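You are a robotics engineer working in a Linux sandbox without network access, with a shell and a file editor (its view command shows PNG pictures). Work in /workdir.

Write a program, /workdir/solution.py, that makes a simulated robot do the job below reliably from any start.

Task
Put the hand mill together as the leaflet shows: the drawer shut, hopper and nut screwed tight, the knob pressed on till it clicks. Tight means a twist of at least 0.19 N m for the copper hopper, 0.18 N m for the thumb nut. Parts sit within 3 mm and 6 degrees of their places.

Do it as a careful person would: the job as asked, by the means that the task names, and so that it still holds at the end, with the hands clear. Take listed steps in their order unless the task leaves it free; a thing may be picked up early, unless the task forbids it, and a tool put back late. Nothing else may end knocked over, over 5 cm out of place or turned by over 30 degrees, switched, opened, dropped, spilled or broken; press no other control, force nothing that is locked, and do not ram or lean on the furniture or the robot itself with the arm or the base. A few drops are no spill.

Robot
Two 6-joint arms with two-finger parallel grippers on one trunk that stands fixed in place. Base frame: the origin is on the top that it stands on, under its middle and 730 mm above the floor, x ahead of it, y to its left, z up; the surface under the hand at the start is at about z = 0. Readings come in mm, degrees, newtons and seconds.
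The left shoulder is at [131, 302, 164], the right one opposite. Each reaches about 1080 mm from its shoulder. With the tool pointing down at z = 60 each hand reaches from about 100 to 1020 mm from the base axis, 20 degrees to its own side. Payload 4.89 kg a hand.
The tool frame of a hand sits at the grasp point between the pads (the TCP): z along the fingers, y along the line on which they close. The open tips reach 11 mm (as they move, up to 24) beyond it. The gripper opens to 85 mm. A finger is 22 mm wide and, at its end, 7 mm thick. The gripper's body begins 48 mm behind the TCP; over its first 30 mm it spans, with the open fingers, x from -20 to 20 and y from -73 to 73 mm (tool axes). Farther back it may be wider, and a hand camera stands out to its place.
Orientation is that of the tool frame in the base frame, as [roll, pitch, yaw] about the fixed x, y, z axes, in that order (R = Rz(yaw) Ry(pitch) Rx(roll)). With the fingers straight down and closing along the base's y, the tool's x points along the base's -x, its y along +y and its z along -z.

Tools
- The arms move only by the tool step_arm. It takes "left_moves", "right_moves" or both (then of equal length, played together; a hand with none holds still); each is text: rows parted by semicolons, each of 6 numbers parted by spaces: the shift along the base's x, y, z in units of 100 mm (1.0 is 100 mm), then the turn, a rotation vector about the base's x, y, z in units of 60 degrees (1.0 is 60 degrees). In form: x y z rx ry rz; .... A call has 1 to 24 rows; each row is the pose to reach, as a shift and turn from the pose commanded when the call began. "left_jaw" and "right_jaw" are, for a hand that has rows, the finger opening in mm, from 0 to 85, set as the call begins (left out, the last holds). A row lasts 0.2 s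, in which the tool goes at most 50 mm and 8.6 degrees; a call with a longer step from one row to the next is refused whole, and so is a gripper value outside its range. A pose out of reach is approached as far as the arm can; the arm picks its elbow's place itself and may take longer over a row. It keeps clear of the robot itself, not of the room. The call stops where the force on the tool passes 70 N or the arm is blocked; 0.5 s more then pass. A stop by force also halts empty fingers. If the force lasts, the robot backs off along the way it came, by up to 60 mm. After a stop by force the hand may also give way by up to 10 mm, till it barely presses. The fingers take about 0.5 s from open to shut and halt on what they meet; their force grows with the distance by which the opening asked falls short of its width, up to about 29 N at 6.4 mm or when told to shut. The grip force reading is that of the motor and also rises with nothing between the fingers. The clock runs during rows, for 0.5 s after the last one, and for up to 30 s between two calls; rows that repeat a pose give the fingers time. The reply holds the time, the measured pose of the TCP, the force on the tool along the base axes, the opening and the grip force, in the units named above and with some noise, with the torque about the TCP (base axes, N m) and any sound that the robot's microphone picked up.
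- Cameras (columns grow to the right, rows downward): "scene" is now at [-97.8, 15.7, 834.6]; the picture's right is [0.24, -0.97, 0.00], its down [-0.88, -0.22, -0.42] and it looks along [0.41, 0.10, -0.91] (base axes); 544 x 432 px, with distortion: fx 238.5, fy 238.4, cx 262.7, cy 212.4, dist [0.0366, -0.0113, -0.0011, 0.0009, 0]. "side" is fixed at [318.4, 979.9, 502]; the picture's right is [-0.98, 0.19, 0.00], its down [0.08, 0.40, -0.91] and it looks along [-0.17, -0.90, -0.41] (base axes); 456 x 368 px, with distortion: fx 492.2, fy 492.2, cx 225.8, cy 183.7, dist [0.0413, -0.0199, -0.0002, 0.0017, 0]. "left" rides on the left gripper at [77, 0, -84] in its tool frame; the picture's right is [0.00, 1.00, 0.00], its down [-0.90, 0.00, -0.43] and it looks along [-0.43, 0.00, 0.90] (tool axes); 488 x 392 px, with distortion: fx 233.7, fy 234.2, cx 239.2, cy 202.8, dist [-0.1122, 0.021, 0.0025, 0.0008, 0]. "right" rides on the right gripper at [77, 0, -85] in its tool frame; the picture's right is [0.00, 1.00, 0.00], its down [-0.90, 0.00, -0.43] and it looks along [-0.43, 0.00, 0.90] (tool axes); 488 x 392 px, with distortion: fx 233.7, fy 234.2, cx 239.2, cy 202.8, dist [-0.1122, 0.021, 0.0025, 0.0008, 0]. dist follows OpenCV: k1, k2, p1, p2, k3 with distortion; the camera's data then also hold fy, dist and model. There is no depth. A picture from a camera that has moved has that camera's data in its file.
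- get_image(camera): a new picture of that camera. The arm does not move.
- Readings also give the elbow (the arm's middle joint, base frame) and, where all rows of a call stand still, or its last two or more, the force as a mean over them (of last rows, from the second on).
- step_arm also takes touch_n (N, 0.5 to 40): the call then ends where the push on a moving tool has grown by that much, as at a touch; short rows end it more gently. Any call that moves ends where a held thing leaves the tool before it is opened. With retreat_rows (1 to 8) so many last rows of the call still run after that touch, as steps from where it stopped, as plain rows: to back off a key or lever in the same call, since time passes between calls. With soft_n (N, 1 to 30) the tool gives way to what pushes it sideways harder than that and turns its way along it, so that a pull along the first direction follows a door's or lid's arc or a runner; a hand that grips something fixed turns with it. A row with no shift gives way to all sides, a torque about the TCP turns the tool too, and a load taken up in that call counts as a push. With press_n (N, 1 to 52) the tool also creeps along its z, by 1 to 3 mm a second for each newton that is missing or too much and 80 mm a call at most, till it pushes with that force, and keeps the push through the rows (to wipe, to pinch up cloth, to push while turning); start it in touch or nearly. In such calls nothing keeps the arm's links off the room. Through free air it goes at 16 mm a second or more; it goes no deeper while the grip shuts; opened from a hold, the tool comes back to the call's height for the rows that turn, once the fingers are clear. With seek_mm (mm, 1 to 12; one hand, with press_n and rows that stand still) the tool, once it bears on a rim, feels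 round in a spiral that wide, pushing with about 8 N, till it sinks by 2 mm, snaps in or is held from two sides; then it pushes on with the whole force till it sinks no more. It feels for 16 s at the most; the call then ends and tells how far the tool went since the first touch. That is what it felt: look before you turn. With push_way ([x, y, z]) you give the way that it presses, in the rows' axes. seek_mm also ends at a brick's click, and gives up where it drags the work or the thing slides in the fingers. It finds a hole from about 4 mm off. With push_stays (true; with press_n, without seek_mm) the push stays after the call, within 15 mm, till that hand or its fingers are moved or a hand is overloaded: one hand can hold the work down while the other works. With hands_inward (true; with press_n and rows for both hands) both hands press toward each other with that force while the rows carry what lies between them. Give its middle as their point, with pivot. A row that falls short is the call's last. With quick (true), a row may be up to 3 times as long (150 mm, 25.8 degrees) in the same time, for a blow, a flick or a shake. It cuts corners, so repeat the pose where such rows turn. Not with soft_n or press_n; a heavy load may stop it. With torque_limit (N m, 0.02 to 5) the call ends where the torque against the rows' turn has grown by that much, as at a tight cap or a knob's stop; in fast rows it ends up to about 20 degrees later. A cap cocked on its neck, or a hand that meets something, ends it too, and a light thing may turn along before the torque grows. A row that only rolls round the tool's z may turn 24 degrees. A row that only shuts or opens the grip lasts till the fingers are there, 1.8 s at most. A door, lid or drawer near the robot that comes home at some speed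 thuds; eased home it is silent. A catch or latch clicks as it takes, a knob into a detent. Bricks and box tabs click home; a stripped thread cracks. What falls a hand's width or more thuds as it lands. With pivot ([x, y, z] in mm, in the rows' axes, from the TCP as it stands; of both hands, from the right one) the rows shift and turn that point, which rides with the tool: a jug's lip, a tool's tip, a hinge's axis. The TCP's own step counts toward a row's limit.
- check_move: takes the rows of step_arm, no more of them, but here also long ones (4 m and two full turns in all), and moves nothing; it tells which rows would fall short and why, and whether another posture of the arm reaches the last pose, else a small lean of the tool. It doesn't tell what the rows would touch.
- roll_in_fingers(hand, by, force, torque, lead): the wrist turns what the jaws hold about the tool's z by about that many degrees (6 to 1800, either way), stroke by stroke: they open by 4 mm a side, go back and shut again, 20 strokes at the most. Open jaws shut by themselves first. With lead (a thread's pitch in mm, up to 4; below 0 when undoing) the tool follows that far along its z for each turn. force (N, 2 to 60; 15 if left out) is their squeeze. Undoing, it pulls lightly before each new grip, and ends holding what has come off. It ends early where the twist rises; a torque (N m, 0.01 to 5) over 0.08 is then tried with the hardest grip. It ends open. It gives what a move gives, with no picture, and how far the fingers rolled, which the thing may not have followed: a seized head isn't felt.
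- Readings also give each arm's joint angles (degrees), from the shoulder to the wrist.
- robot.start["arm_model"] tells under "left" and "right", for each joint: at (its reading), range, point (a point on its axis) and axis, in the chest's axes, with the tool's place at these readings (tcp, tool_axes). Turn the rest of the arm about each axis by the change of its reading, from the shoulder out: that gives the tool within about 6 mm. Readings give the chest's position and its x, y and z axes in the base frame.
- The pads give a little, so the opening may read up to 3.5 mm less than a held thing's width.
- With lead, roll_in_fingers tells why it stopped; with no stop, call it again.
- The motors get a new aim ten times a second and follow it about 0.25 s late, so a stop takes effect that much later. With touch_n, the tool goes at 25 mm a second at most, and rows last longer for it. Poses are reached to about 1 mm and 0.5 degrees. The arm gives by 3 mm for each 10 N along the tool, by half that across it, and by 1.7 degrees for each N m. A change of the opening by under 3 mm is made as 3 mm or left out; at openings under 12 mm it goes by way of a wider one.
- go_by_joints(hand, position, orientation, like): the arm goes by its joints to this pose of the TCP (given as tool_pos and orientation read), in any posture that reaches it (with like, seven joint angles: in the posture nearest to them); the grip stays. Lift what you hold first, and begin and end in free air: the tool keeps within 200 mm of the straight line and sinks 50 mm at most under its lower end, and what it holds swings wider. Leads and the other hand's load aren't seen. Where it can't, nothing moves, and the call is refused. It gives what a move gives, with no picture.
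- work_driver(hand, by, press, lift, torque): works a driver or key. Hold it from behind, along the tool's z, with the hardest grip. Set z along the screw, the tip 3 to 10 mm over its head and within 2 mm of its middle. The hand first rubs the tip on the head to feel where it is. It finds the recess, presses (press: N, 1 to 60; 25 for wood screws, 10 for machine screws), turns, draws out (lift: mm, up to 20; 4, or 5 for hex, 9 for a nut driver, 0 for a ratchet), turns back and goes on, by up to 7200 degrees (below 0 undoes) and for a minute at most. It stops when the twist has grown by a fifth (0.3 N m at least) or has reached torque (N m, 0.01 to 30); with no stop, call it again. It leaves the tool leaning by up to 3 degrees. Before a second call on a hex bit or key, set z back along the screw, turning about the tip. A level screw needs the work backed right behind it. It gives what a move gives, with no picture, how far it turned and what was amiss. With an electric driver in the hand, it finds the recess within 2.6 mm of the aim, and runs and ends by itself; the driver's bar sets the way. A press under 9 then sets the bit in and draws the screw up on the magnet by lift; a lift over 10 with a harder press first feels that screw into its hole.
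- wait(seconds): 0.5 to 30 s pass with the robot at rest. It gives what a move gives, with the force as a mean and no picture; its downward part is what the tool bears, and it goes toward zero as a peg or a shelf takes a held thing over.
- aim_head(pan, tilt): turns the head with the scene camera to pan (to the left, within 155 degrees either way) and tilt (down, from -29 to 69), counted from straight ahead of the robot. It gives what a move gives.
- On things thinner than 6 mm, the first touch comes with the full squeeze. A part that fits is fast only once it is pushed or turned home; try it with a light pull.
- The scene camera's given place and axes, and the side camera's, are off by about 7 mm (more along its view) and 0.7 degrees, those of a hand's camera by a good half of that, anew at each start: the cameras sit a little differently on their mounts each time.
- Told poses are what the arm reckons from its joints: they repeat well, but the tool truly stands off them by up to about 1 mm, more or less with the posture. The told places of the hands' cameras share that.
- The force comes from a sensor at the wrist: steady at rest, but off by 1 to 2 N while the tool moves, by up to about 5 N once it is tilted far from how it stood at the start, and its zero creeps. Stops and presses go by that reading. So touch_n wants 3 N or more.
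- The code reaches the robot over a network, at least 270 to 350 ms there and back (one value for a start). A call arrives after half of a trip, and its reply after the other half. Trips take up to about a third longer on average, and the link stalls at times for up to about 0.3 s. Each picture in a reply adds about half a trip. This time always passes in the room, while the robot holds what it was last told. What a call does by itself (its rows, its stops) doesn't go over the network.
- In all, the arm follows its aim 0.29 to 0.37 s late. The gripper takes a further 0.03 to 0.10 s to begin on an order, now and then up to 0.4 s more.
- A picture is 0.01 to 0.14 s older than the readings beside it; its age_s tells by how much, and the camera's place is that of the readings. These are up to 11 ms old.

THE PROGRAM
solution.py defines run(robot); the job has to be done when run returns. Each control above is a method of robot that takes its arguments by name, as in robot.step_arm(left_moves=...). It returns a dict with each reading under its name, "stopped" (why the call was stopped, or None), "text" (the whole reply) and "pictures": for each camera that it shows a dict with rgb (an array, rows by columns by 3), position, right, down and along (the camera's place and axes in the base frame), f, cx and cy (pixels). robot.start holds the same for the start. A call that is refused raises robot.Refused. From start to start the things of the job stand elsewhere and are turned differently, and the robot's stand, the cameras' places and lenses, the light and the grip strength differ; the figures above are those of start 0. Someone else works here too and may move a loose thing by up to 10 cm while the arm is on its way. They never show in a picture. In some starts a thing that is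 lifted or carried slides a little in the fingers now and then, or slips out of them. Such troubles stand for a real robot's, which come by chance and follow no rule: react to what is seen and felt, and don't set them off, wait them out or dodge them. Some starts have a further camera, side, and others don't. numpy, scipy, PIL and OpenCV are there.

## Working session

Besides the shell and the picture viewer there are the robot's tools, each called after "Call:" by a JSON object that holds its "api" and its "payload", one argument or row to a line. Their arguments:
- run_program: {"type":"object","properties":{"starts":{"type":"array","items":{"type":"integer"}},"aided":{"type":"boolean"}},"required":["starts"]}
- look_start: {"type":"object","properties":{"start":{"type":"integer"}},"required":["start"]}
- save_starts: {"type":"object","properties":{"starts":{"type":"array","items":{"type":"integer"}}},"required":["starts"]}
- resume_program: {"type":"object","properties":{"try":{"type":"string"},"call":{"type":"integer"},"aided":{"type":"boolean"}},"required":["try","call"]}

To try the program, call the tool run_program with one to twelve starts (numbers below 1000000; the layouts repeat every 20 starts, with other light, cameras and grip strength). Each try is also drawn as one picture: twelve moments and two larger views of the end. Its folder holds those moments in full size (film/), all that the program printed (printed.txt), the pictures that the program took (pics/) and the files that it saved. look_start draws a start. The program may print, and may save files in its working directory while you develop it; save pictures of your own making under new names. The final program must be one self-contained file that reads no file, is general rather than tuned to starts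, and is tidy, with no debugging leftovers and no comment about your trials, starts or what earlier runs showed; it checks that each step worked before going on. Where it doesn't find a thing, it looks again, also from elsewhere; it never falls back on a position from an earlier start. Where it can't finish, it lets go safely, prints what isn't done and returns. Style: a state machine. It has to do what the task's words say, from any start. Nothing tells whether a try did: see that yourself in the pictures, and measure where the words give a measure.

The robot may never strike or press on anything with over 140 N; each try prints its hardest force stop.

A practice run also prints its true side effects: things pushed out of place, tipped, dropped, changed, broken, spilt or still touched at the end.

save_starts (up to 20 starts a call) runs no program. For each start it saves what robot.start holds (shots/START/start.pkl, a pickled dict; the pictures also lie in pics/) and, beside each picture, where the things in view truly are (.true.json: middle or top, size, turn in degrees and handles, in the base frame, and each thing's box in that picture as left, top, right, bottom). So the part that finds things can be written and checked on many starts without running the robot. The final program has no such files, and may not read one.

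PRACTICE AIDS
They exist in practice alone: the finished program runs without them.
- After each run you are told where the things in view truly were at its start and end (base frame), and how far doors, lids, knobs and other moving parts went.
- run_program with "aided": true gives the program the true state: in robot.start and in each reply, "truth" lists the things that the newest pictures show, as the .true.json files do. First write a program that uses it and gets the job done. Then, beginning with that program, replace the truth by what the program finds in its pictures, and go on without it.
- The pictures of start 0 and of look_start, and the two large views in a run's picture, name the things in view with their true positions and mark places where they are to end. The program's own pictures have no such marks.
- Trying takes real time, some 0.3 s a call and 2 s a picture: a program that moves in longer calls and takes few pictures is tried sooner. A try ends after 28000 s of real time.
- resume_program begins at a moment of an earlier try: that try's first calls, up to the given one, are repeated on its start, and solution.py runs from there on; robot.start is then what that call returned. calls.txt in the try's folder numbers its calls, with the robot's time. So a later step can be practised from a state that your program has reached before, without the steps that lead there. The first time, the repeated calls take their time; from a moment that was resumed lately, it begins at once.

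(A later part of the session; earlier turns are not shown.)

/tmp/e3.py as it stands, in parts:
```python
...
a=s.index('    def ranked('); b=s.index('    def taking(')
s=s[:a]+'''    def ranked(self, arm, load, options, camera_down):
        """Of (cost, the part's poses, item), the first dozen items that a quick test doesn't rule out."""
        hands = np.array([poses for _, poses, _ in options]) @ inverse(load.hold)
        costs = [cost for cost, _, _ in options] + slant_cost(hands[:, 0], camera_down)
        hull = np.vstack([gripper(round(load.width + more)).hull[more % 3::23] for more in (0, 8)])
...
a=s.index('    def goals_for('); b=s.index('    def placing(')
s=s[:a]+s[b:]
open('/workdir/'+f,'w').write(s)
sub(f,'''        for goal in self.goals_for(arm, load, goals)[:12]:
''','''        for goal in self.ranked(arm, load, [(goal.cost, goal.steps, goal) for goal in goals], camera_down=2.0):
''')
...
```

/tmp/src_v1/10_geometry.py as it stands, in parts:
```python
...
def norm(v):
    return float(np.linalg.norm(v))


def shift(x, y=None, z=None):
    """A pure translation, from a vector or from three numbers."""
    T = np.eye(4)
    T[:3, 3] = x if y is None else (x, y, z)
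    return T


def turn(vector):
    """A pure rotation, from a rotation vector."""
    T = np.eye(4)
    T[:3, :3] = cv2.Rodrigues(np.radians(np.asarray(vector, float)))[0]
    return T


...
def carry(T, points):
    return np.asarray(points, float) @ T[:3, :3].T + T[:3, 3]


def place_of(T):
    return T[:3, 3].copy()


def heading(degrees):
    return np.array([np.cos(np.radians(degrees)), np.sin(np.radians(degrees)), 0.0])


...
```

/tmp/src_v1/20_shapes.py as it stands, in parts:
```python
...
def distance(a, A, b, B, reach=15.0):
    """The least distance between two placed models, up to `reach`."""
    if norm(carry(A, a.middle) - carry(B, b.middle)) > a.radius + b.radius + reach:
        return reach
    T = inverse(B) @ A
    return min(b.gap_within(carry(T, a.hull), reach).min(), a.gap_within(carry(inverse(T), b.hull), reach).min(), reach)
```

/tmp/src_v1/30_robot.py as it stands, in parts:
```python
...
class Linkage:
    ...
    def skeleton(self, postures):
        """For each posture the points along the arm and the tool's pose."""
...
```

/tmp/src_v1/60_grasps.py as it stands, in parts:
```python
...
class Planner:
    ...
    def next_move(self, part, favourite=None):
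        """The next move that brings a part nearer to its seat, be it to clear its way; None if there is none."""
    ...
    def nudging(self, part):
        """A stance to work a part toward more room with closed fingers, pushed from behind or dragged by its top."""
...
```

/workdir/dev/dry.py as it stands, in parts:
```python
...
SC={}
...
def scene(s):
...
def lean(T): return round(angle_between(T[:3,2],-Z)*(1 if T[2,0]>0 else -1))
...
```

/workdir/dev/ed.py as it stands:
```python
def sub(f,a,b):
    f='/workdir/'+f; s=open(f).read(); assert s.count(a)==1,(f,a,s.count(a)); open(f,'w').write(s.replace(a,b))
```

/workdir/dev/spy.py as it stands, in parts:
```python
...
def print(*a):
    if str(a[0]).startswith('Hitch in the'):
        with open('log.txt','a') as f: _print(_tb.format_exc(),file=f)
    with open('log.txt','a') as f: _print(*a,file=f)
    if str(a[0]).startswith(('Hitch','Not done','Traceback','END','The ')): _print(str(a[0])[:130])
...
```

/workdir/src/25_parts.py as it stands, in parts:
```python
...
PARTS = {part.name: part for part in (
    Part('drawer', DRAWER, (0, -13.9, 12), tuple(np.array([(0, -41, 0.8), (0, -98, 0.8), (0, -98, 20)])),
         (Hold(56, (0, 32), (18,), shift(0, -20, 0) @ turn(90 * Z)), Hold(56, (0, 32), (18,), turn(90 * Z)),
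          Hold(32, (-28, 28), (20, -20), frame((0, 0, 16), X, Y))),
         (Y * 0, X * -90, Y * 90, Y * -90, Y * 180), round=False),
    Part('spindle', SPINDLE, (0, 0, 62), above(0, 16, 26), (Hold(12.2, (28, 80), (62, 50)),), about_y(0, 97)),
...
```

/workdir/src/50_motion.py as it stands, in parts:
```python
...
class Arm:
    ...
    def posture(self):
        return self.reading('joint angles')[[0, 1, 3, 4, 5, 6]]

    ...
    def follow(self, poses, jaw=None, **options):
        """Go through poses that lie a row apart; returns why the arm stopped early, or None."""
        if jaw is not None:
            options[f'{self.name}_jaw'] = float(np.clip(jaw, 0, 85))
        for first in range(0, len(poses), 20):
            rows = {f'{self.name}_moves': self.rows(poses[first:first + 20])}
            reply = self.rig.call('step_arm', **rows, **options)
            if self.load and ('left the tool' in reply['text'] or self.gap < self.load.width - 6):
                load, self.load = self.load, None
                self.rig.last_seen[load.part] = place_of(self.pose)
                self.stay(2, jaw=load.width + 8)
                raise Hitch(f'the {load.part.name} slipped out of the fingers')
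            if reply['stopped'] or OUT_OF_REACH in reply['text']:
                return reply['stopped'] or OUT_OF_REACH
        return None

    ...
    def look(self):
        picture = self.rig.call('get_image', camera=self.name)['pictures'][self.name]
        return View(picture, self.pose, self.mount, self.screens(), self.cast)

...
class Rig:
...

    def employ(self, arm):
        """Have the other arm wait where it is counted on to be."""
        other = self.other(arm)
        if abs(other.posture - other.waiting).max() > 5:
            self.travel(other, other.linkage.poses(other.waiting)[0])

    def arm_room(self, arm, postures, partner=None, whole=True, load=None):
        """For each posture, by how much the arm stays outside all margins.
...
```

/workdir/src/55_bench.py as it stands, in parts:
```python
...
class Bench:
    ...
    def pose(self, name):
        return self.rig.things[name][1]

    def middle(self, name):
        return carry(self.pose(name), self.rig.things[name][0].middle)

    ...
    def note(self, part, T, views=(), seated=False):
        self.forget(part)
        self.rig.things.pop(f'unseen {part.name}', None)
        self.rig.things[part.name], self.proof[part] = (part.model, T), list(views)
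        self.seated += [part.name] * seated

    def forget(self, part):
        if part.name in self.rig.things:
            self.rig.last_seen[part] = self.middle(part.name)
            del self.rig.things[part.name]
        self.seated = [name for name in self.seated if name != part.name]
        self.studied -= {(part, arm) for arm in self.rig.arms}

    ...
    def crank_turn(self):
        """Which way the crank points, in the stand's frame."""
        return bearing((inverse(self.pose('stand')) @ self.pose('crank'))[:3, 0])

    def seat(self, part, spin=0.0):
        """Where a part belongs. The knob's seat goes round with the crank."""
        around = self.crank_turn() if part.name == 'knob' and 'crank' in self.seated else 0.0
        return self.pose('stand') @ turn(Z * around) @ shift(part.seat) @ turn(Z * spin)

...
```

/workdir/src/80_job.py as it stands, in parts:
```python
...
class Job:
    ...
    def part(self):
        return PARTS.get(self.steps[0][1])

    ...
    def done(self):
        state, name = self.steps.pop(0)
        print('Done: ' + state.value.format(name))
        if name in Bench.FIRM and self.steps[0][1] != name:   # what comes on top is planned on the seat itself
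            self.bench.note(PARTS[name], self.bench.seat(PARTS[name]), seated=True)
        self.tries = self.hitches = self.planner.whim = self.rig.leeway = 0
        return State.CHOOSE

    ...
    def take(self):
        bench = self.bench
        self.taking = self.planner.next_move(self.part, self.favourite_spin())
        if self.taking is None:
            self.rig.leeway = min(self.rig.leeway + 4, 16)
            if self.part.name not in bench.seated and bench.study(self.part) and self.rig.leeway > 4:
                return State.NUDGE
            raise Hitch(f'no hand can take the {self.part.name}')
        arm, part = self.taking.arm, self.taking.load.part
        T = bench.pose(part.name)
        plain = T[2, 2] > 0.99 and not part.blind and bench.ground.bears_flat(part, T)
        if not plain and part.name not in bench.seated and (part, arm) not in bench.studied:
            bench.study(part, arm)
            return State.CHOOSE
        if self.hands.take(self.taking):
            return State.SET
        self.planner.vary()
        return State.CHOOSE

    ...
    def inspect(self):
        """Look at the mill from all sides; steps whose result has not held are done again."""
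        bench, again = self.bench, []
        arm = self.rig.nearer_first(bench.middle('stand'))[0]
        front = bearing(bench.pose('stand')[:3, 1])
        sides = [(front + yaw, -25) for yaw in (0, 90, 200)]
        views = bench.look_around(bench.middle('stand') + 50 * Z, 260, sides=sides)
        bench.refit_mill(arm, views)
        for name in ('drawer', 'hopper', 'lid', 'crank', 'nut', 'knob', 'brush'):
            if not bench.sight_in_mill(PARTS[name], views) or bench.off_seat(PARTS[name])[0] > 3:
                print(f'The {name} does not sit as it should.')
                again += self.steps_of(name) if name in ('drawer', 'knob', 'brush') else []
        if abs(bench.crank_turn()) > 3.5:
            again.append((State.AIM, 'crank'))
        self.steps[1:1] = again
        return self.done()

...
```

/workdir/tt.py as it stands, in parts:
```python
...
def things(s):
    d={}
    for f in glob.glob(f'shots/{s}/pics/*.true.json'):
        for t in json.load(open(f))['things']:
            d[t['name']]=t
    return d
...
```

```bash
cd /workdir; for d in runs/05[08]_* runs/04[7-9]_* runs/05[1-4]_*; do [ -f $d/log.txt ] || continue; awk -v d=$d '/^\[/{st=$1} /note crank/ && /yaw/ && (st=="[AIM"||st=="[INSPECT"){for(i=1;i<=NF;i++) if($i=="yaw") s=s" "substr(st,2,1)$(i+1)} END{if(s) print d, s}' $d/log.txt; done; cat src/30_robot.py
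```

```text
runs/050_start53  A-0.3 A0.9 A-0.2 A0.0 A-0.2
runs/050_start54  A0.0 A0.2 A-0.1 A0.8 A0.6 I0.3
runs/050_start57  A0.5 A0.1 A-0.2 I-0.1
runs/050_start60  A-0.1 A-0.2 A0.1 A0.0 A-0.3 I-0.4
runs/050_start61  A0.2 A0.3 A-0.1 A0.3 A0.6 I0.4
runs/050_start62  A0.4 A0.9 A-0.0 A0.3 A0.5 I-0.4
runs/050_start67  A-0.3 A-0.4 A0.1 A0.1 A0.2 I-0.3
runs/050_start68  A0.3 A0.1 A0.0 I-0.4
runs/050_start75  A0.1 A0.3 A-0.5 I-0.2
runs/050_start85  A0.4 A0.8 A0.1 A0.6 A0.2 I-0.9
runs/058_start106  A0.9 A0.7 A-0.6 A-0.7 A-0.4 I0.2
runs/058_start107  A0.5 A0.1 A-0.2 A-0.4 A-0.5 I-0.9
runs/058_start108  A0.3 A0.3 A0.5 I0.7
runs/058_start118  A-0.1 A-0.4 A-0.6 A-0.6 A-0.3 I0.4
runs/058_start17  A0.4 A0.7 A-0.7 I-0.0
runs/058_start39  A-0.4 A0.1 A0.3 A0.4 A-0.3 I-0.1
runs/047_start13  A0.8 A1.0 A-0.4 A0.2 A-0.3 I0.8
runs/047_start14  A0.3 A0.5 A-0.2 A0.2 A-0.3 I-0.1
runs/047_start16  A-0.3 A-0.2 A-0.5 A-0.4 A-0.6 I0.1
runs/047_start17  A0.4 A0.9 A-0.1 I0.7
runs/047_start18  A0.7 A0.6 A-0.3 A-0.3 A-0.1 I-0.3
runs/047_start31  A0.5 A0.2 A0.3 A0.2 A-0.2 I-0.1
runs/047_start33  A1.0 A0.4 A-0.6 A0.0 A0.0 I0.4
runs/047_start34  A0.2 A1.4 A-0.3 A0.4 A-0.3 I0.0
runs/047_start36  A0.3 A0.3 A-0.2 A-0.1 A0.3 I0.2
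runs/047_start38  A0.6 A0.8 A0.4 A0.4 A-0.5 I0.1
runs/047_start39  A-0.5 A0.3 A0.6 A0.5 A0.1 I0.1
# ======================================================================================
# The robot's own shape: grippers, arms and the head's pole.
# ======================================================================================

CAMERA = frame((76.8, 0, -84.7), (-0.4302, 0, 0.9027), Y)   # a hand's camera in its tool frame, as designed
PAD_LENGTH = 37.5
PAD_SIDES = Model(*(Box(PAPER, (10.95, 11), ys, (-26.5, 7.7)) for ys in ((-49.3, -44), (44, 49.3))))   # when open


def fingertip(gap):
    """How far the fingertips reach beyond the TCP at this opening."""
    return np.sqrt(57.5 ** 2 - (gap / 2 - 5.5) ** 2) - 33.5


def link(a, b, half_width, half_depth):
    """A bar of the finger linkage between two (y, z) points."""
    a, b = np.r_[0, a], np.r_[0, b]
    return Box(BLACK, (-half_width, half_width), (-half_depth, half_depth),
               (-half_depth, norm(b - a) + half_depth), frame(a, b - a, X))


@functools.lru_cache(64)
def gripper(gap):
    """The hand with its camera, in the tool frame, at an opening of whole mm."""
    tip, half = fingertip(gap), gap / 2
    swing = np.arcsin((half - 5.5) / 57.5)
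    knuckle = np.array([30.6, -83.5]) + 31.7 * np.array([np.cos(0.58 - swing), np.sin(0.58 - swing)])
    solids = [rod(BLACK, 38, -142, -94), Box(BLACK, (-20, 20), (-42, 42), (-96, -70)),
              Box(BLACK, (-20, 20), (-22, 22), (-70, -52)), Box(BLACK, (66, 98), (-14, 14), (-110, -78)),
              Box(BLACK, (30, 70), (-8, 8), (-124, -96)), Box(BLACK, (-56, -26), (-22, 22), (-118, -78))]
    for side in (-1, 1):
        flip = np.array([side, 1])
        inner, outer = (half + 7.5, tip - 44.5) * flip, (half + 25.5, tip - 51) * flip
        solids += [Box(BLACK, (-11, 11), sorted((side * half, side * (half + 7.5))), (tip - PAD_LENGTH, tip)),
                   link((13.2, -77.5) * flip, inner, 19.5, 6), link(knuckle * flip, outer, 14, 6),
                   link((30.6, -83.5) * flip, knuckle * flip, 14, 6),
                   link((half + 11, tip - 38) * flip, outer, 13.5, 5),
                   link((half + 8.5, tip - 8) * flip, (half + 11.5, tip - 38) * flip, 8.5, 3.5)]
    return Model(*solids)


POLE = Model(rod(BLACK, 47, 0, 42), Box(BLACK, (-45, 45), (-30, 30), (42, 80)),
             Box(BLACK, (-90, 80), (-25, 25), (80, 112)), Box(BLACK, (-20, 20), (-16, 16), (108, 760)),
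             Box(BLACK, (-190, -30), (-34, 34), (150, 760)), Box(BLACK, (-170, 40), (-90, 90), (760, 900)))

FOOT = Model(rod(BLACK, 76, 0, 100))

HAND_BALLS = np.array([(0, 0, -120, 42), (0, 0, -80, 44), (84, 0, -95, 26), (52, 0, -112, 24), (-48, 0, -91, 30)]
                      + [(0, side * y, z, r) for side in (-1, 1) for y, z, r in
                         ((52, -82, 24), (52, -48, 28), (20, -45, 26), (44, -18, 19), (44, 6, 17),
                          (16, -14, 19), (16, 12, 17))], float)


class Balls:
    """A row of balls that can stand in a camera's sight, like a Model."""

    def __init__(self, middles, radii):
        self.middles, self.radii = middles, radii
        self.middle = middles.mean(0)
        self.radius = (np.linalg.norm(middles - self.middle, axis=1) + radii).max()

    def cast(self, eye, rays):
        ahead = rays @ (self.middles - eye).T
        inside = self.radii ** 2 - ((self.middles - eye) ** 2).sum(1) + ahead ** 2
        depths = np.where((inside > 0) & (ahead > 0), ahead - np.sqrt(abs(inside)), np.inf)
        return depths.min(1), depths.argmin(1)


class Linkage:
    """One arm's kinematics. Postures are its six joint angles; the left arm mirrors the right."""

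    # The links as rows of balls: first and last point of the skeleton, radius and number of balls.
    LINKS = [(0, 1, 72, 2), (2, 3, 60, 3), (10, 4, 52, 10), (4, 5, 57, 3), (5, 6, 42, 9), (6, 7, 42, 4),
             (7, 8, 42, 3), (8, 9, 42, 3)]
    HEEL = 38   # the upper arm begins so far behind the shoulder's axis, at the skeleton's last point

    def __init__(self, description, chest, side):
        self.side = side
        points = carry(chest, description['point'])[[0, 1, 3, 4, 5, 6]]
        self.base, self.limits = points[0], np.array(description['range'])[[0, 1, 3, 4, 5, 6]]
        across = unit(points[1] - points[0])
        steps = np.diff(points, axis=0)
        self.offsets = steps[:4] @ across
        self.upper, self.fore = np.linalg.norm(steps[1:3] - np.outer(self.offsets[1:3], across), axis=1)
        self.wrist = norm(steps[4]) / np.sqrt(2)
        self.hand = self.wrist + norm(carry(chest, description['tcp']) - points[5])
        self.owner = np.repeat(np.arange(len(self.LINKS) + 1), [n for *_, n in self.LINKS] + [len(HAND_BALLS)])
        self.radii = np.r_[np.array([r for _, _, r, _ in self.LINKS])[self.owner[:-len(HAND_BALLS)]], HAND_BALLS[:, 3]]
        hand, low = self.owner == 8, np.arange(len(self.owner)) < 9
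        pairs = [np.outer(hand, self.owner == 0), np.outer(hand, low | (self.owner >= 6)), low]
        margins = np.select(pairs, [6, 24, 39], 48)
        self.margins = np.minimum(margins, margins.T)   # between its balls and those of the other arm

    def skeleton(self, postures):
        """For each posture the points along the arm and the tool's pose."""
        pan, lift, elbow, pitch, bend, roll = np.radians(np.atleast_2d(postures)).T[:, :, None]
        ahead = X * np.cos(pan) + Y * np.sin(pan) * self.side
        left = np.cross(Z, ahead)
        across = left * self.side
        upper, fore, wrist = (ahead * np.sin(a) + Z * np.cos(a)
                              for a in (lift, lift + elbow, lift + elbow - pitch + np.pi / 2))
        z = across * np.cos(bend) + np.cross(left, wrist) * np.sin(bend)
        x = -wrist * np.cos(roll) - np.cross(z, wrist) * np.sin(roll) * self.side
        start = self.base + 0 * ahead
        steps = [across * self.offsets[0], upper * self.upper, across * self.offsets[1], fore * self.fore,
                 across * self.offsets[3], wrist * self.wrist, z * self.wrist]
        joints = list(itertools.accumulate([start] + steps))
        points = np.stack([start * (1, 1, 0) + 20 * Z, start - 60 * Z, *joints, joints[1] - upper * self.HEEL], 1)
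        poses = np.tile(np.eye(4), (len(z), 1, 1))
        poses[:, :3] = np.stack([x, np.cross(z, x), z, joints[-2] + z * self.hand], 2)
        return points, poses

    def poses(self, postures):
        return self.skeleton(postures)[1]

    def balls(self, postures):
        """For each posture the middles of the balls that cover the arm, and the tool's pose."""
        points, poses = self.skeleton(postures)
        rows = [points[:, a, None] + np.linspace(0, 1, n)[:, None] * (points[:, b] - points[:, a])[:, None]
                for a, b, _, n in self.LINKS]
        return np.concatenate(rows + [carry_all(poses, HAND_BALLS[:, :3])], 1), poses

    def posture(self, T):
        """The elbow-up posture for a tool pose; None where there is none away from limits and singularities."""
        x, z = T[:3, 0], T[:3, 2]
        centre, offset = place_of(T) - z * self.hand - self.base, self.offsets.sum()
        if norm(centre[:2]) < offset + 40:
            return None
        pan = bearing(centre) - self.side * np.degrees(np.arcsin(offset / norm(centre[:2])))
        ahead, left = heading(pan), heading(pan + 90)
        wrist = unit(np.cross(z, left))
        u, v = (centre - wrist * self.wrist) @ ahead, (centre - wrist * self.wrist) @ Z
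        cosine = (u * u + v * v - self.upper ** 2 - self.fore ** 2) / (2 * self.upper * self.fore)
        if not -1 < cosine < 0.96 or abs(z @ left) > 0.93:
            return None
        elbow = np.arccos(cosine)
        lift = np.arctan2(u, v) - np.arctan2(self.fore * np.sin(elbow), self.upper + self.fore * cosine)
        q = np.degrees([np.radians(pan * self.side), lift, elbow, lift + elbow + np.arctan2(wrist[2], wrist @ ahead),
                        np.arccos(z @ left * self.side), np.arctan2(np.cross(x, wrist) @ z, -x @ wrist) * self.side])
        return q if ((q > self.limits[:, 0] + 3) & (q < self.limits[:, 1] - 3)).all() else None

    def own_room(self, balls):
        """By how much the arm's far links stay outside the margins of its near ones, for each posture."""
        hand, wrist, near = self.owner == 8, (self.owner >= 5) & (self.owner < 8), self.owner <= 2
        return np.min([ball_gap(balls[:, a], self.radii[a], balls[:, b], self.radii[b], margin)
                       for a, b, margin in ((hand, near, 26), (wrist, near, 50), (hand, self.owner == 4, 20))], axis=0)

    def mutual_room(self, balls, others, hands=True):
        """By how much the arm stays outside the margins of the other one; its hand's are left out unless `hands`."""
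        skipped = np.outer(self.owner == 8, self.owner == 8) & (not hands)
        return ball_gap(balls, self.radii, others, self.radii, np.where(skipped, -np.inf, self.margins))


def carry_all(poses, points):
    return points @ poses[:, :3, :3].transpose(0, 2, 1) + poses[:, None, :3, 3]


def ball_gap(a, a_radii, b, b_radii, margins):
    """By how much two sets of balls are farther apart than their margins, for each posture."""
    squares = (a * a).sum(-1)[..., None] + (b * b).sum(-1)[..., None, :] - 2 * a @ np.swapaxes(b, -1, -2)
    return (np.sqrt(np.maximum(squares, 0)) - a_radii[:, None] - b_radii - margins).min((-1, -2))
```

```bash
cd /workdir; cat dev/st.py; cat dev/drop.py; tail -75 runs/062_start158/calls.txt | tr '\n' ';' | sed 's/step_arm/S/g; s/get_image/I/g'; ls runs/062_start158/pics | grep png | tail -32 | tr '\n' ' '
```

```text
# offline access to pickled states:  from st import *; job=state(run,n)
from fake import *
exec(compile(open('/workdir/dev/spy.py').read(),'spy','exec'))
def folder(run): return glob.glob(f"/workdir/runs/{run:03d}_*")[0] if isinstance(run,int) else "/workdir/runs/0"+run.replace("/","_start")
def state(run,n):
    global SPY
    SPY=Spy(Fake(9)); job=load_state(f'{folder(run)}/state_{n}.pkl'); SPY.robot.own=job.rig; return job
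def view(job,run,n): return load_view(job,folder(run),n)
print=_print
# a part dropped at random, rolled till it meets something: can the planner get it to its seat?
from dry import *
def trial(seed):
    rng=np.random.default_rng(seed); keys=list(SC); job=scene(keys[rng.integers(len(keys))]); rig,b,pl=job.rig,job.bench,job.planner
    names=list(PARTS); name=names[rng.integers(len(names))]; p=PARTS[name]
    for n in names[:names.index(name)]: b.note(PARTS[n],b.seat(PARTS[n],0 if n!='crank' or name!='nut' else 90),seated=True)
    b.forget(p); rest=p.rests[rng.integers(len(p.rests))] if rng.random()<.4 else p.rests[1]
    R=turn(Z*rng.uniform(0,360))@turn(rest)
    def at(xy):
        T=shift(xy[0],xy[1],0)@R@shift(-p.model.middle); T=shift(0,0,-carry(T,p.model.hull)[:,2].min())@T
        loc=carry(inverse(b.pose('board')),carry(T,p.model.middle))
        return shift(0,0,12*(abs(loc[0])<130 and abs(loc[1])<310))@T
    free=lambda T: all(distance(p.model,shift(0,0,1)@T,*o,reach=3)>0 for o in rig.things.values())
    while True:
        xy=place_of(b.pose('board'))[:2]+rng.normal(size=2)*(90,150)
        if free(at(xy)) and 40<xy[0]<place_of(b.pose('board'))[0]+200 and abs(xy[1])<520: break
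    way=heading(rng.uniform(0,360))[:2]; z=None
    for k in range(int(rng.uniform(0,250))):
        T=at(xy+way)
        if not free(T) and T[2,3]>=at(xy)[2,3]-1 and free(at(xy)) or T[2,3]>at(xy)[2,3]+1: break
        if xy[0]<0 or abs(xy[1])>540: break
        xy=xy+way
    for k in range(60):
        if not free(at(xy)): xy=xy+way
    b.note(p,at(xy)); row=['%d %s rest %s at %s rel %s'%(seed,name,rest.round(),xy.round(),carry(inverse(b.pose('board')),b.middle(name))[:2].round())]
    fav=pl.direction_to_hold() if name=='crank' else None; t0=time.time()
    for k in range(9):
        tk=pl.next_move(p,fav)
        if tk is None:
            rig.leeway=min(rig.leeway+4,16); row.append('none')
            if rig.leeway>4:
                st=pl.nudging(p)
                if st: b.note(p,shift(st.choice[0])@b.pose(name)); row.append('NUDGE %s'%st.choice[0][:2].round())
            pl.vary(); continue
        q=tk.load.part; b.forget(q)
        goal,clear=pl.placing(tk.arm,tk.load,tk.aside or pl.seat_goals(q,fav))
        b.note(q,goal.path[0] if tk.aside else b.seat(q,goal.spin),seated=not tk.aside)
        row.append('%s%s %s %d'%(q.name[:3],'(aside)' if tk.aside else '',tk.arm.name[0],lean(tk.pose)))
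        if not tk.aside: break
    else: row.append('FAILED')
    print('|'.join(row),'t%.0f'%(time.time()-t0),flush=True)
if __name__=='__main__':
    for s in range(int(sys.argv[1]),int(sys.argv[2])): trial(s)
442 1151.4 s S;443 1152.6 s S;444 1154.3 s S;445 1155.5 s S;446 1156.7 s S;447 1157.9 s S;448 1159.0 s S;449 1160.2 s S;450 1161.4 s S;451 1163.5 s S;452 1164.9 s S;453 1166.1 s S;454 1167.3 s S;455 1170.8 s S;456 1172.3 s S;457 1174.4 s S;458 1174.7 s I;459 1180.1 s S;460 1183.2 s S;461 1183.6 s I;462 1188.1 s S;463 1188.5 s I;464 1193.0 s S;465 1193.4 s I;466 1197.9 s S;467 1198.3 s I;468 1200.5 s S;469 1204.2 s S;470 1205.4 s S;471 1206.6 s S;472 1207.8 s S;473 1209.7 s S;474 1212.3 s S;475 1214.9 s S;476 1216.9 s S;477 1219.0 s S;478 1219.3 s I;479 1224.7 s S;480 1225.0 s I;481 1225.6 s check_move;482 1229.4 s S;483 1230.6 s S;484 1231.8 s S;485 1233.0 s S;486 1234.6 s S;487 1236.8 s S;488 1240.9 s S;489 1245.3 s S;490 1246.6 s S;491 1247.8 s S;492 1249.1 s S;493 1249.4 s I;494 1251.2 s S;495 1252.3 s S;496 1253.5 s S;497 1255.1 s S;498 1256.3 s S;499 1257.6 s S;500 1258.8 s S;501 1260.0 s S;502 1261.2 s S;503 1262.4 s S;504 1267.1 s S;505 1268.9 s S;506 1272.0 s S;507 1272.3 s I;508 1277.2 s S;509 1277.6 s I;510 1281.7 s S;511 1282.0 s I;512 1286.8 s S;513 1287.1 s I;514 1293.5 s S;515 1298.5 s S;516 1301.7 s S;345_right.png 358_right.png 364_right.png 366_right.png 368_right.png 372_right.png 384_right.png 399_right.png 402_left.png 410_right.png 426_left.png 427_left.png 431_right.png 443_right.png 445_right.png 458_right.png 462_right.png 475_right.png 477_right.png 489_right.png 508_right.png 511_right.png 513_right.png 515_right.png 517_right.png 528_right.png 531_right.png 544_right.png 558_right.png 560_right.png 562_right.png 564_right.png 
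```

```bash
cd /workdir; cat dev/dry.py | head -40; cat dev/fake.py | head -60; grep -n "brush" src/25_parts.py | head; sed -n 1,200p src/25_parts.py | grep -n -A14 "class Part"
```

```text
from fake import *
SC={}
for f in sorted(glob.glob('/workdir/dev/scenes*.pkl')): SC.update(pickle.load(open(f,'rb')))
def scene(s):
    job=Job(Fake(9)); rig,b=job.rig,job.bench; d=SC[s]
    for a in rig.arms: put(a,a.home)
    rig.things.update(board=(BOARD,d['board']),stand=(STAND,d['stand']))
    for k,T in enumerate(d['leaflets']): rig.things[f'leaflet {k}']=(EASEL,T)
    x,y,_=place_of(d['board']); rig.bounds[:,1],rig.bounds[1,0]=(y-640,y+690),x+365
    b.map_ground()
    for n,p in PARTS.items(): b.note(p,d[n])
    return job
def lean(T): return round(angle_between(T[:3,2],-Z)*(1 if T[2,0]>0 else -1))
def dry(s):
    job=scene(s); rig,b,pl,h=job.rig,job.bench,job.planner,job.hands; row=[]
    def begin(plan,gap,*parts):
        st=plan(None); row.append('[%s]'%(st and st.arm.name[0])); raise Hitch('x')
    h.begin=begin
    def attempt(f,*a):
        try: f(*a)
        except Hitch: pass
    for n,p in PARTS.items():
        t0=time.time(); fav=pl.direction_to_hold() if n=='crank' else None
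        if n=='crank': row.append('dir %s'%(fav and round(wrapped(fav+bearing(b.pose('stand')[:3,0])))))
        for k in range(5):
            tk=pl.next_move(p,fav)
            while tk is None and rig.leeway<16: rig.leeway+=4; row.append('LEEWAY'); tk=pl.next_move(p,fav)
            if tk is None: row.append(n+' FAILED'); b.note(p,b.seat(p),seated=True); break
            q=tk.load.part; b.forget(q)
            goal,clear=pl.placing(tk.arm,tk.load,tk.aside or pl.seat_goals(q,fav))
            b.note(q,goal.path[0] if tk.aside else b.seat(q,goal.spin),seated=not tk.aside)
            row.append('%s%s %s %d>%d'%(q.name[:3],'(aside)' if tk.aside else '',tk.arm.name[0],lean(tk.pose),lean(goal.path[0]@inverse(tk.load.hold))))
            if not tk.aside: break
        rig.leeway=0
        if n=='drawer': b.note(p,b.entry(p)[0],seated=True); attempt(h.push_drawer,8); b.note(p,b.seat(p),seated=True)
        if n=='hopper': attempt(h.screw,p,16,2,.26)
        if n=='nut':
            attempt(h.tighten_nut,.25); attempt(h.turn_crank,0); b.note(PARTS['crank'],b.seat(PARTS['crank']),seated=True)
        if n=='knob': attempt(h.press_knob)
        if time.time()-t0>6: row[-1]+=' t%.0f'%(time.time()-t0)
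from load import *
exec(open('/workdir/dev/aid.py').read()); exec(open('/workdir/dev/const9.py').read())
class Fake:
    """kinematic stand-in: jumps to the last row"""
    class Refused(Exception): pass
    def __init__(s,n):
        s.start=pickle.load(open(f'/workdir/shots/{n}/start.pkl','rb'))
        T={}
        for f in glob.glob(f'/workdir/shots/{n}/pics/*.true.json'):
            d=json.load(open(f))
            for t in (d if isinstance(d,list) else d['things']): T[t['name']]=t
        T.setdefault('blue board',dict(name='blue board',centre=T['hand mill stand']['centre'],yaw=-90))
        s.start['truth']=list(T.values())
        s.own=Rig(s); s.rows=0
    def reply(s): return dict(s.own.readings,stopped=None,text='')
    def step_arm(s,**k):
        for arm in s.own.arms:
            m=k.get(arm.name+'_moves')
            if m:
                s.rows+=m.count(';')+1
                r=np.array(m.split(';')[-1].split(),float); T=turn(r[3:]*60)@arm.pose; T[:3,3]=place_of(arm.pose)+r[:3]*100
                put(arm,T,k.get(arm.name+'_jaw',arm.gap))
        return s.reply()
    def check_move(s,**k): return s.reply()
    def get_image(s,camera): return dict(s.reply(),pictures=s.start['pictures'])
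def put(arm,T,gap=85):
    q=arm.linkage.posture(T); r=arm.rig.readings; h=arm.name
    r[h+'_tool_pos']=place_of(T); r[h+'_orientation']=Rotation.from_matrix(T[:3,:3]).as_euler('xyz',degrees=True); r[h+'_joint angles']=np.insert(q,2,0); r[h+'_finger_gap']=gap
104:    Part('brush', BRUSH, tuple(SOCKET), above(0, 24, 34), (Hold(13.8, (0, 57), (44, 36)),), about_y(0, 88)))}
49:class Part:
50-    name: str
51-    model: Model
52-    seat: tuple          # where it belongs, in the stand's frame
53-    entry: tuple         # from the seat to where it is let go, to the mouth of its fit, and to free air
54-    holds: tuple         # the first is for setting it in; the others only serve to shift it
55-    rests: tuple         # the turns in which it can lie on a flat top: upright, a quarter turn from that, others
56-    round: bool = True
57-    blind: bool = False  # only a blind hole tells its underside from its top
58-
59-    @property
60-    def width(self):
61-        return self.holds[0].width
62-
63-    def flipped(self, T):
```

```bash
cd /workdir; ls runs/062_start141/pics | grep png | tail -75 | tr '\n' ' '; echo; sed -n 455,520p runs/062_start141/calls.txt | tr '\n' ';' | sed 's/step_arm/S/g; s/get_image/I/g'; cat dev/mont.py
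```

```text
228_left.png 231_right.png 243_right.png 245_right.png 259_right.png 274_right.png 277_right.png 290_right.png 306_right.png 308_right.png 323_right.png 343_right.png 345_right.png 347_right.png 349_right.png 352_right.png 364_right.png 378_right.png 382_left.png 390_right.png 407_left.png 408_left.png 411_right.png 425_right.png 428_right.png 429_right.png 433_right.png 435_right.png 437_right.png 438_right.png 441_right.png 454_right.png 459_right.png 471_right.png 477_right.png 479_right.png 481_right.png 486_right.png 500_right.png 529_right.png 531_right.png 542_right.png 544_right.png 556_right.png 558_right.png 560_right.png 564_left.png 568_right.png 572_left.png 577_right.png 581_left.png 585_right.png 587_right.png 592_left.png 597_right.png 601_left.png 612_left.png 623_right.png 625_right.png 630_left.png 634_right.png 642_left.png 649_right.png 658_right.png 661_right.png 666_left.png 673_right.png 681_left.png 689_right.png 693_left.png 700_right.png 702_right.png 704_right.png 708_left.png 717_right.png 
455 1187.5 s S;456 1188.7 s S;457 1189.9 s S;458 1191.1 s S;459 1192.3 s S;460 1194.3 s S;461 1195.5 s S;462 1196.7 s S;463 1197.9 s S;464 1199.1 s S;465 1201.2 s S;466 1202.4 s S;467 1203.6 s S;468 1204.8 s S;469 1206.0 s S;470 1208.0 s S;471 1209.2 s S;472 1210.3 s S;473 1211.5 s S;474 1212.7 s S;475 1216.0 s S;476 1217.6 s S;477 1219.7 s S;478 1220.0 s I;479 1223.6 s S;480 1224.0 s I;481 1226.2 s S;482 1230.0 s S;483 1231.2 s S;484 1232.3 s S;485 1233.5 s S;486 1235.5 s S;487 1238.1 s S;488 1240.8 s S;489 1242.8 s S;490 1244.8 s S;491 1245.1 s I;492 1251.2 s S;493 1251.5 s I;494 1252.2 s check_move;495 1256.0 s S;496 1257.2 s S;497 1258.4 s S;498 1259.6 s S;499 1261.4 s S;500 1263.6 s S;501 1268.2 s S;502 1269.8 s S;503 1272.5 s S;504 1272.8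 s I;505 1277.6 s S;506 1278.0 s I;507 1282.8 s S;508 1283.2 s I;509 1289.0 s S;510 1295.1 s S;511 1296.9 s S;512 1297.2 s I;513 1305.0 s S;514 1307.0 s S;515 1312.0 s S;516 1312.3 s I;517 1317.5 s S;518 1325.7 s S;519 1328.3 s S;520 1328.7 s I;import sys,cv2,numpy as np,glob
# mont.py out cols scale [flip] files...
def mont(ims,cols):
    h=max(i.shape[0] for i in ims); w=max(i.shape[1] for i in ims)
    ims=[cv2.copyMakeBorder(i,0,h-i.shape[0],0,w-i.shape[1],cv2.BORDER_CONSTANT) for i in ims]
    while len(ims)%cols: ims.append(ims[0]*0)
    return np.vstack([np.hstack(ims[r:r+cols]) for r in range(0,len(ims),cols)])
if __name__=='__main__':
    out,cols,sc=sys.argv[1],int(sys.argv[2]),float(sys.argv[3]); fs=sys.argv[4:]
    flip=False;crop=None
    if fs[0]=='flip': flip=True; fs=fs[1:]
    if fs[0].startswith('crop='): crop=[int(x) for x in fs[0][5:].split(',')]; fs=fs[1:]
    ims=[]
    for f in fs:
        i=cv2.imread(f)
        if crop: i=i[crop[1]:crop[3],crop[0]:crop[2]]
        if flip: i=i[::-1,::-1]
        i=cv2.resize(i,None,fx=sc,fy=sc,interpolation=cv2.INTER_CUBIC if sc>1 else cv2.INTER_AREA)
        cv2.putText(i,f.split('/')[-1][:-4],(3,14),0,0.5,(0,255,0),1)
        ims.append(i)
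    cv2.imwrite(out,mont(ims,cols))
```

```bash
cd /workdir; p=runs/062_start141/pics; python3 dev/mont.py /tmp/m.png 3 0.9 $p/544_right.png $p/556_right.png $p/558_right.png $p/560_right.png $p/564_left.png $p/568_right.png $p/572_left.png $p/581_left.png $p/597_right.png; cat > dev/t70.py <<'E'
from dry import *
print(list(SC))
job=scene(1); rig,b,pl=job.rig,job.bench,job.planner
print(place_of(b.pose('board')), [a.linkage.base for a in rig.arms], [a.waiting.round() for a in rig.arms], rig.arms[1].linkage.limits.T)
for n in list(PARTS)[:-1]: b.note(PARTS[n],b.seat(PARTS[n]),seated=True)
p=PARTS['brush']; print(p.model.low,p.model.high)
for flip in (0,180):
  R=turn(Z*(-113+flip))@turn(p.rests[1]); T=shift(148,-360,0)@R@shift(-p.model.middle); T=shift(0,0,-carry(T,p.model.hull)[:,2].min())@T
  print('ends',carry(T,[Z*p.model.low[2],Z*p.model.high[2]]).round(), 'foot gap',distance(p.model,T,*rig.things['right foot'],reach=50))
E
cd dev; export OMP_NUM_THREADS=1 OPENBLAS_NUM_THREADS=1; python3 t70.py
```

```text
['start1', 'start14', 'start20', 'start21', 'start22', 'start23', 'start24', 'start25', 'start26', 'start27', 'start28', 'start30', 'start39', 'start38', 'start37', 'start36', 'start33', 'start31', 'start29', 'start15', 'start12']Traceback (most recent call last):
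  File "/workdir/dev/t70.py", line 3, in <module>
    job=scene(1); rig,b,pl=job.rig,job.bench,job.planner
  File "/workdir/dev/dry.py", line 5, in scene
    job=Job(Fake(9)); rig,b=job.rig,job.bench; d=SC[s]
                                                 ~~^^^
KeyError: 1
```

View /tmp/m.png

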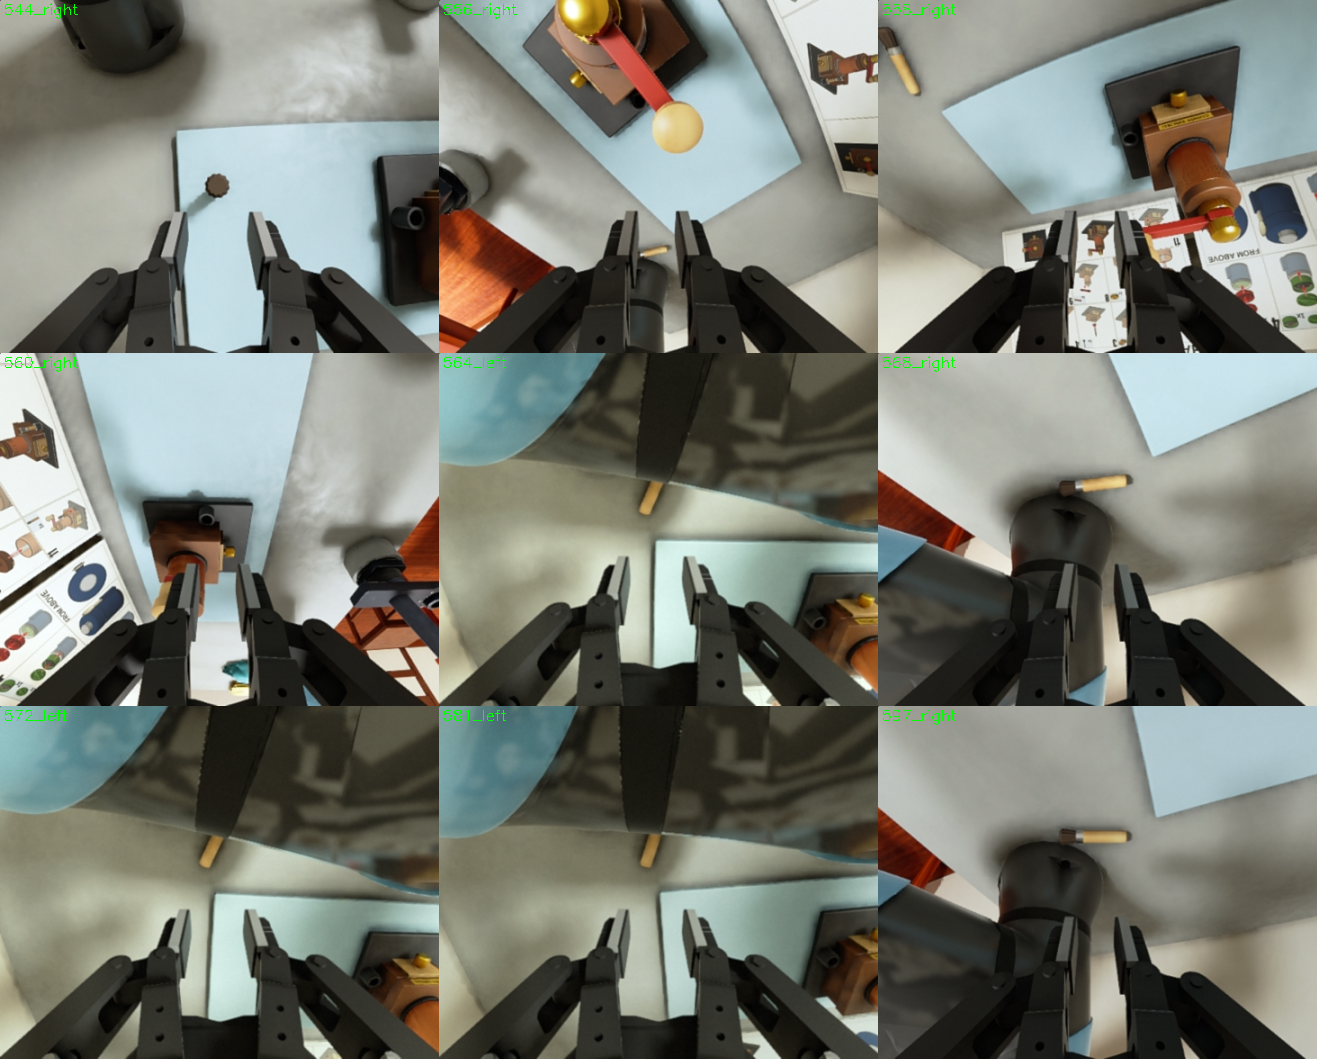

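```bash
cd /workdir; cat > dev/t70.py <<'E'
from dry import *
job=scene('start1'); rig,b,pl=job.rig,job.bench,job.planner
print(place_of(b.pose('board')), [a.linkage.base for a in rig.arms], [a.waiting.round() for a in rig.arms], rig.arms[1].linkage.limits.T, rig.bounds)
for n in list(PARTS)[:-1]: b.note(PARTS[n],b.seat(PARTS[n]),seated=True)
p=PARTS['brush']; print(p.model.low,p.model.high)
R=rig.arms[1]; q0=R.waiting.copy()
for flip in (0,180):
  Rm=turn(Z*(-113+flip))@turn(p.rests[1]); T=shift(148,-360,0)@Rm@shift(-p.model.middle); T=shift(0,0,-carry(T,p.model.hull)[:,2].min())@T
  print('ends',carry(T,[Z*p.model.low[2],Z*p.model.high[2]]).round(), 'foot gap',distance(p.model,T,*rig.things['right foot'],reach=50))
for dp in (-75,-50,-25,0,25,50,75,100):
  for dl in (0,-20):
    q=q0+(dp,dl,0,dl,0,0); pts,T=R.linkage.skeleton(q)
    print(dp,dl,'shoulder',pts[0,3].round(),'elbow',pts[0,4].round(),'tcp',place_of(T[0]).round(),'room',rig.arm_room(R,q).round())
E
cd dev; export OMP_NUM_THREADS=1 OPENBLAS_NUM_THREADS=1; python3 t70.py
```

```text
[349.62 -50.11  -0.01] [array([ 60. , 419.9, 164. ]), array([  60. , -420.1,  164. ])] [array([-10., -19.,  95.,  76.,  90., -10.]), array([-10., -19.,  95.,  76.,  90., -10.])] [[-170.  -95.    2.  -66. -170. -175.]
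 [ 170.  112.  164.  273.  170.  175.]] [[-1000.    -690.11     0.  ]
 [  714.62   639.89  1100.  ]]
[-9.1  -9.07  0.  ] [ 8.98  9.07 74.8 ]
ends [[ 163. -326.    7.]
 [ 133. -394.    9.]] foot gap -4.704463983561382
ends [[ 133. -394.    7.]
 [ 163. -326.    9.]] foot gap -3.1215488118923247
-75 0 shoulder [ 198. -409.  164.] elbow [ 187. -271.  566.] tcp [ 221. -750.  420.] room [-146.]
-75 -20 shoulder [ 198. -409.  164.] elbow [ 176. -142.  494.] tcp [ 206. -565.  473.] room [11.]
-50 0 shoulder [ 180. -352.  164.] elbow [ 112. -231.  566.] tcp [ 345. -651.  420.] room [-38.]
-50 -20 shoulder [ 180. -352.  164.] elbow [  48. -119.  494.] tcp [ 254. -490.  473.] room [11.]
-25 0 shoulder [ 140. -308.  164.] elbow [  27. -227.  566.] tcp [ 416. -509.  420.] room [7.]
-25 -20 shoulder [ 140. -308.  164.] elbow [ -78. -152.  494.] tcp [ 265. -402.  473.] room [11.]
0 0 shoulder [  85. -284.  164.] elbow [ -51. -259.  566.] tcp [ 420. -350.  420.] room [7.]
0 -20 shoulder [  85. -284.  164.] elbow [-178. -236.  494.] tcp [ 238. -317.  473.] room [11.]
25 0 shoulder [  25. -287.  164.] elbow [-109. -321.  566.] tcp [ 357. -205.  420.] room [7.]
25 -20 shoulder [  25. -287.  164.] elbow [-234. -354.  494.] tcp [ 178. -251.  473.] room [11.]
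50 0 shoulder [ -28. -314.  164.] elbow [-135. -402.  566.] tcp [238. -99. 420.] room [7.]
50 -20 shoulder [ -28. -314.  164.] elbow [-234. -484.  494.] tcp [  95. -217.  473.] room [11.]
75 0 shoulder [ -65. -361.  164.] elbow [-124. -486.  566.] tcp [ 86. -54. 420.] room [-9.]
75 -20 shoulder [ -65. -361.  164.] elbow [-180. -603.  494.] tcp [   6. -221.  473.] room [-36.]
100 0 shoulder [ -78. -419.  164.] elbow [ -79. -558.  566.] tcp [-71. -78. 420.] room [-44.]
100 -20 shoulder [ -78. -419.  164.] elbow [ -80. -687.  494.] tcp [ -73. -263.  473.] room [-65.]
```

```bash
cd /workdir; nproc; cat > dev/t71.py <<'E'
from dry import *
job=scene('start1'); rig,b,pl=job.rig,job.bench,job.planner
for n in list(PARTS)[:-1]: b.note(PARTS[n],b.seat(PARTS[n]),seated=True)
p=PARTS['brush']
R=rig.arms[1]; q0=R.waiting.copy()
Rm=turn(Z*(-113))@turn(p.rests[1]); T=shift(148,-360,0)@Rm@shift(-p.model.middle); T=shift(0,0,-carry(T,p.model.hull)[:,2].min())@T
b.note(p,T)
dp=int(sys.argv[1])
for lift,el in ((-19,95),(-39,95),(-19,60),(-5,40)):
    q=np.array([q0[0]+dp,lift,el,lift+el,90,-10.]); pts,TT=R.linkage.skeleton(q)
    room=rig.arm_room(R,q)[0]
    if room<0: print(dp,lift,el,'no room',room); continue
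    R.waiting=q; t0=time.time(); out=[]
    for lee in (0,8):
        rig.leeway=lee
        tk=pl.next_move(p); out.append(tk and (tk.arm.name,lean(tk.pose),bool(tk.aside)))
        if tk: break
    rig.leeway=0; st=pl.nudging(p)
    print(dp,lift,el,'tcp',place_of(TT[0]).round(),out,'nudge',st and (st.arm.name,st.choice),'t%.0f'%(time.time()-t0),flush=True)
E
cd dev; export OMP_NUM_THREADS=1 OPENBLAS_NUM_THREADS=1; for d in 0 25 50 70; do python3 t71.py $d > /tmp/t71_$d.txt 2>&1 & done; wait; cat /tmp/t71_*.txt
```

```text
2
0 -19 95 tcp [ 420. -350.  419.] [None, None] nudge None t19
0 -39 95 tcp [ 239. -317.  472.] [None, None] nudge None t11
0 -19 60 tcp [ 299. -328.  620.] [None, None] nudge None t9
0 -5 40 tcp [ 367. -340.  667.] [None, None] nudge None t9
25 -19 95 tcp [ 357. -204.  419.] [None, None] nudge None t31
25 -39 95 tcp [ 179. -251.  472.] [None, None] nudge None t15
25 -19 60 tcp [ 238. -235.  620.] [None, None] nudge None t17
25 -5 40 tcp [ 305. -218.  667.] [None, ('left', -32, True)] nudge None t9
50 -19 95 tcp [238. -99. 419.] [('left', -32, True)] nudge None t7
50 -39 95 tcp [  96. -217.  472.] [('left', -32, True)] nudge None t7
50 -19 60 tcp [ 143. -177.  620.] [('left', -32, True)] nudge None t6
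50 -5 40 tcp [ 196. -134.  667.] [('left', -32, True)] nudge None t5
70 -19 95 tcp [118. -57. 419.] [('left', -32, True)] nudge None t7
70 -39 95 no room -24.095484743357247
70 -19 60 tcp [  55. -164.  620.] [('left', -32, True)] nudge None t7
70 -5 40 no room -22.42529461985491
```

```bash
cd /workdir/dev; grep -n "waiting\|\.home" ../src/*.py; python3 - <<'E'
from ed import sub
sub('src/50_motion.py', """    def employ(self, arm):""", """    def make_way(self, place):
        \"\"\"Have an arm whose shoulder overhangs a place wait swung back, so that the other hand gets there.\"\"\"
        for arm in self.arms:
            if norm((place - arm.linkage.base)[:2]) < 260:
                arm.waiting = arm.linkage.posture(arm.home) + (50, 0, -35, -35, 0, 0)
        self.leeway = min(self.leeway + 4, 16)

    def at_ease(self):
        \"\"\"Return to the usual margins and waiting places.\"\"\"
        self.leeway = 0
        for arm in self.arms:
            arm.waiting = arm.linkage.posture(arm.home)

    def employ(self, arm):""")
sub('src/50_motion.py', '''"""Have an arm whose shoulder overhangs a place wait swung back, so that the other hand gets there."""''',
 '''"""Help the hands to a place: an arm that overhangs it is to wait swung back, and the margins shrink."""''')
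sub('src/80_job.py', """            self.rig.leeway = min(self.rig.leeway + 4, 16)
""", """            self.rig.make_way(bench.middle(self.part.name))
""")
sub('src/80_job.py', """        self.tries = self.hitches = self.planner.whim = self.rig.leeway = 0
""", """        self.tries = self.hitches = self.planner.whim = 0
        self.rig.at_ease()
""")
sub('src/80_job.py', """            self.rig.leeway = 0
""", """            self.rig.at_ease()
""")
sub('src/80_job.py', "if abs(bench.crank_turn()) > 3.5:", "if abs(bench.crank_turn()) > 1.2:")
E
cat > t72.py <<'E'
# parts at the arms' feet: with / without make_way
from dry import *
def trial(seed):
    rng=np.random.default_rng(seed); keys=list(SC); key=keys[rng.integers(len(keys))]
    names=['spindle','ring','lid','collar','nut','knob','brush','hopper']; name=names[seed%len(names)]; p=PARTS[name]
    side=rng.choice((-1,1)); br=rng.uniform(-10,100); R=turn(Z*rng.uniform(0,360))@turn(p.rests[1] if name in('spindle','knob','brush','hopper') else p.rests[0]); gap=rng.uniform(0,15)
    row=[]
    for way in (0,1):
        job=scene(key); rig,b,pl=job.rig,job.bench,job.planner; allp=list(PARTS)
        for n in allp[:allp.index(name)]: b.note(PARTS[n],b.seat(PARTS[n],0 if n!='crank' or name!='nut' else 90),seated=True)
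        b.forget(p); arm=rig.arms[side>0]
        for r in range(76,200):
            xy=arm.linkage.base[:2]+r*heading(br*side)[:2]
            T=shift(xy[0],xy[1],0)@R@shift(-p.model.middle); T=shift(0,0,-carry(T,p.model.hull)[:,2].min())@T
            if distance(p.model,T,*rig.things[arm.name+' foot'],reach=30)>gap-4: break
        if not all(distance(p.model,T,*o,reach=3)>0 for n,o in rig.things.items() if 'foot' not in n): return
        b.note(p,T); res='FAILED'
        for k in range(3):
            tk=pl.next_move(p)
            if tk: res='%d:%s %s %d'%(k,tk.load.part.name[:3],tk.arm.name[0],lean(tk.pose)); break
            if way: rig.make_way(b.middle(name))
            else: rig.leeway+=4
        else:
            st=pl.nudging(p)
            if st: res='nudge '+st.arm.name[0]
        row.append(res)
        if res.startswith('0'): break
    print(seed,name,arm.name,'bearing %.0f r %d'%(br,r),row,flush=True)
for s in range(int(sys.argv[1]),int(sys.argv[2])): trial(s)
E
cd ..; python3 dev/build.py; cd dev; export OMP_NUM_THREADS=1 OPENBLAS_NUM_THREADS=1; timeout 560 python3 t72.py 0 16 > /tmp/a.txt 2>&1 & timeout 560 python3 t72.py 16 32 > /tmp/b.txt 2>&1; wait; cat /tmp/a.txt /tmp/b.txt
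```

```text
../src/50_motion.py:31:        self.home = shift(420, -350 * side, 420) @ turn(180 * Y)
../src/50_motion.py:32:        self.waiting = self.linkage.posture(self.home)   # where it is counted on to be while the other arm works
../src/50_motion.py:106:        usual, self.waiting = self.waiting, self.linkage.posture(T)
../src/50_motion.py:110:            self.waiting = usual
../src/50_motion.py:172:        if abs(other.posture - other.waiting).max() > 5:
../src/50_motion.py:173:            self.travel(other, other.linkage.poses(other.waiting)[0])
../src/60_grasps.py:129:        return posture is not None and self.rig.arm_room(arm, posture, self.rig.other(arm).waiting, whole, load)[0] >= 0
../src/70_hands.py:283:            self.rig.travel(self.rig.other(holder), self.rig.other(holder).home)
../src/80_job.py:216:            self.rig.travel(arm, arm.home)
Traceback (most recent call last):
  File "/workdir/dev/t72.py", line 29, in <module>
    for s in range(int(sys.argv[1]),int(sys.argv[2])): trial(s)
                                                       ~~~~~^^^
  File "/workdir/dev/t72.py", line 11, in trial
    b.forget(p); arm=rig.arms[side>0]
                     ~~~~~~~~^^^^^^^^
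TypeError: list indices must be integers or slices, not numpy.bool
Traceback (most recent call last):
  File "/workdir/dev/t72.py", line 29, in <module>
    for s in range(int(sys.argv[1]),int(sys.argv[2])): trial(s)
                                                       ~~~~~^^^
  File "/workdir/dev/t72.py", line 11, in trial
    b.forget(p); arm=rig.arms[side>0]
                     ~~~~~~~~^^^^^^^^
TypeError: list indices must be integers or slices, not numpy.bool
```

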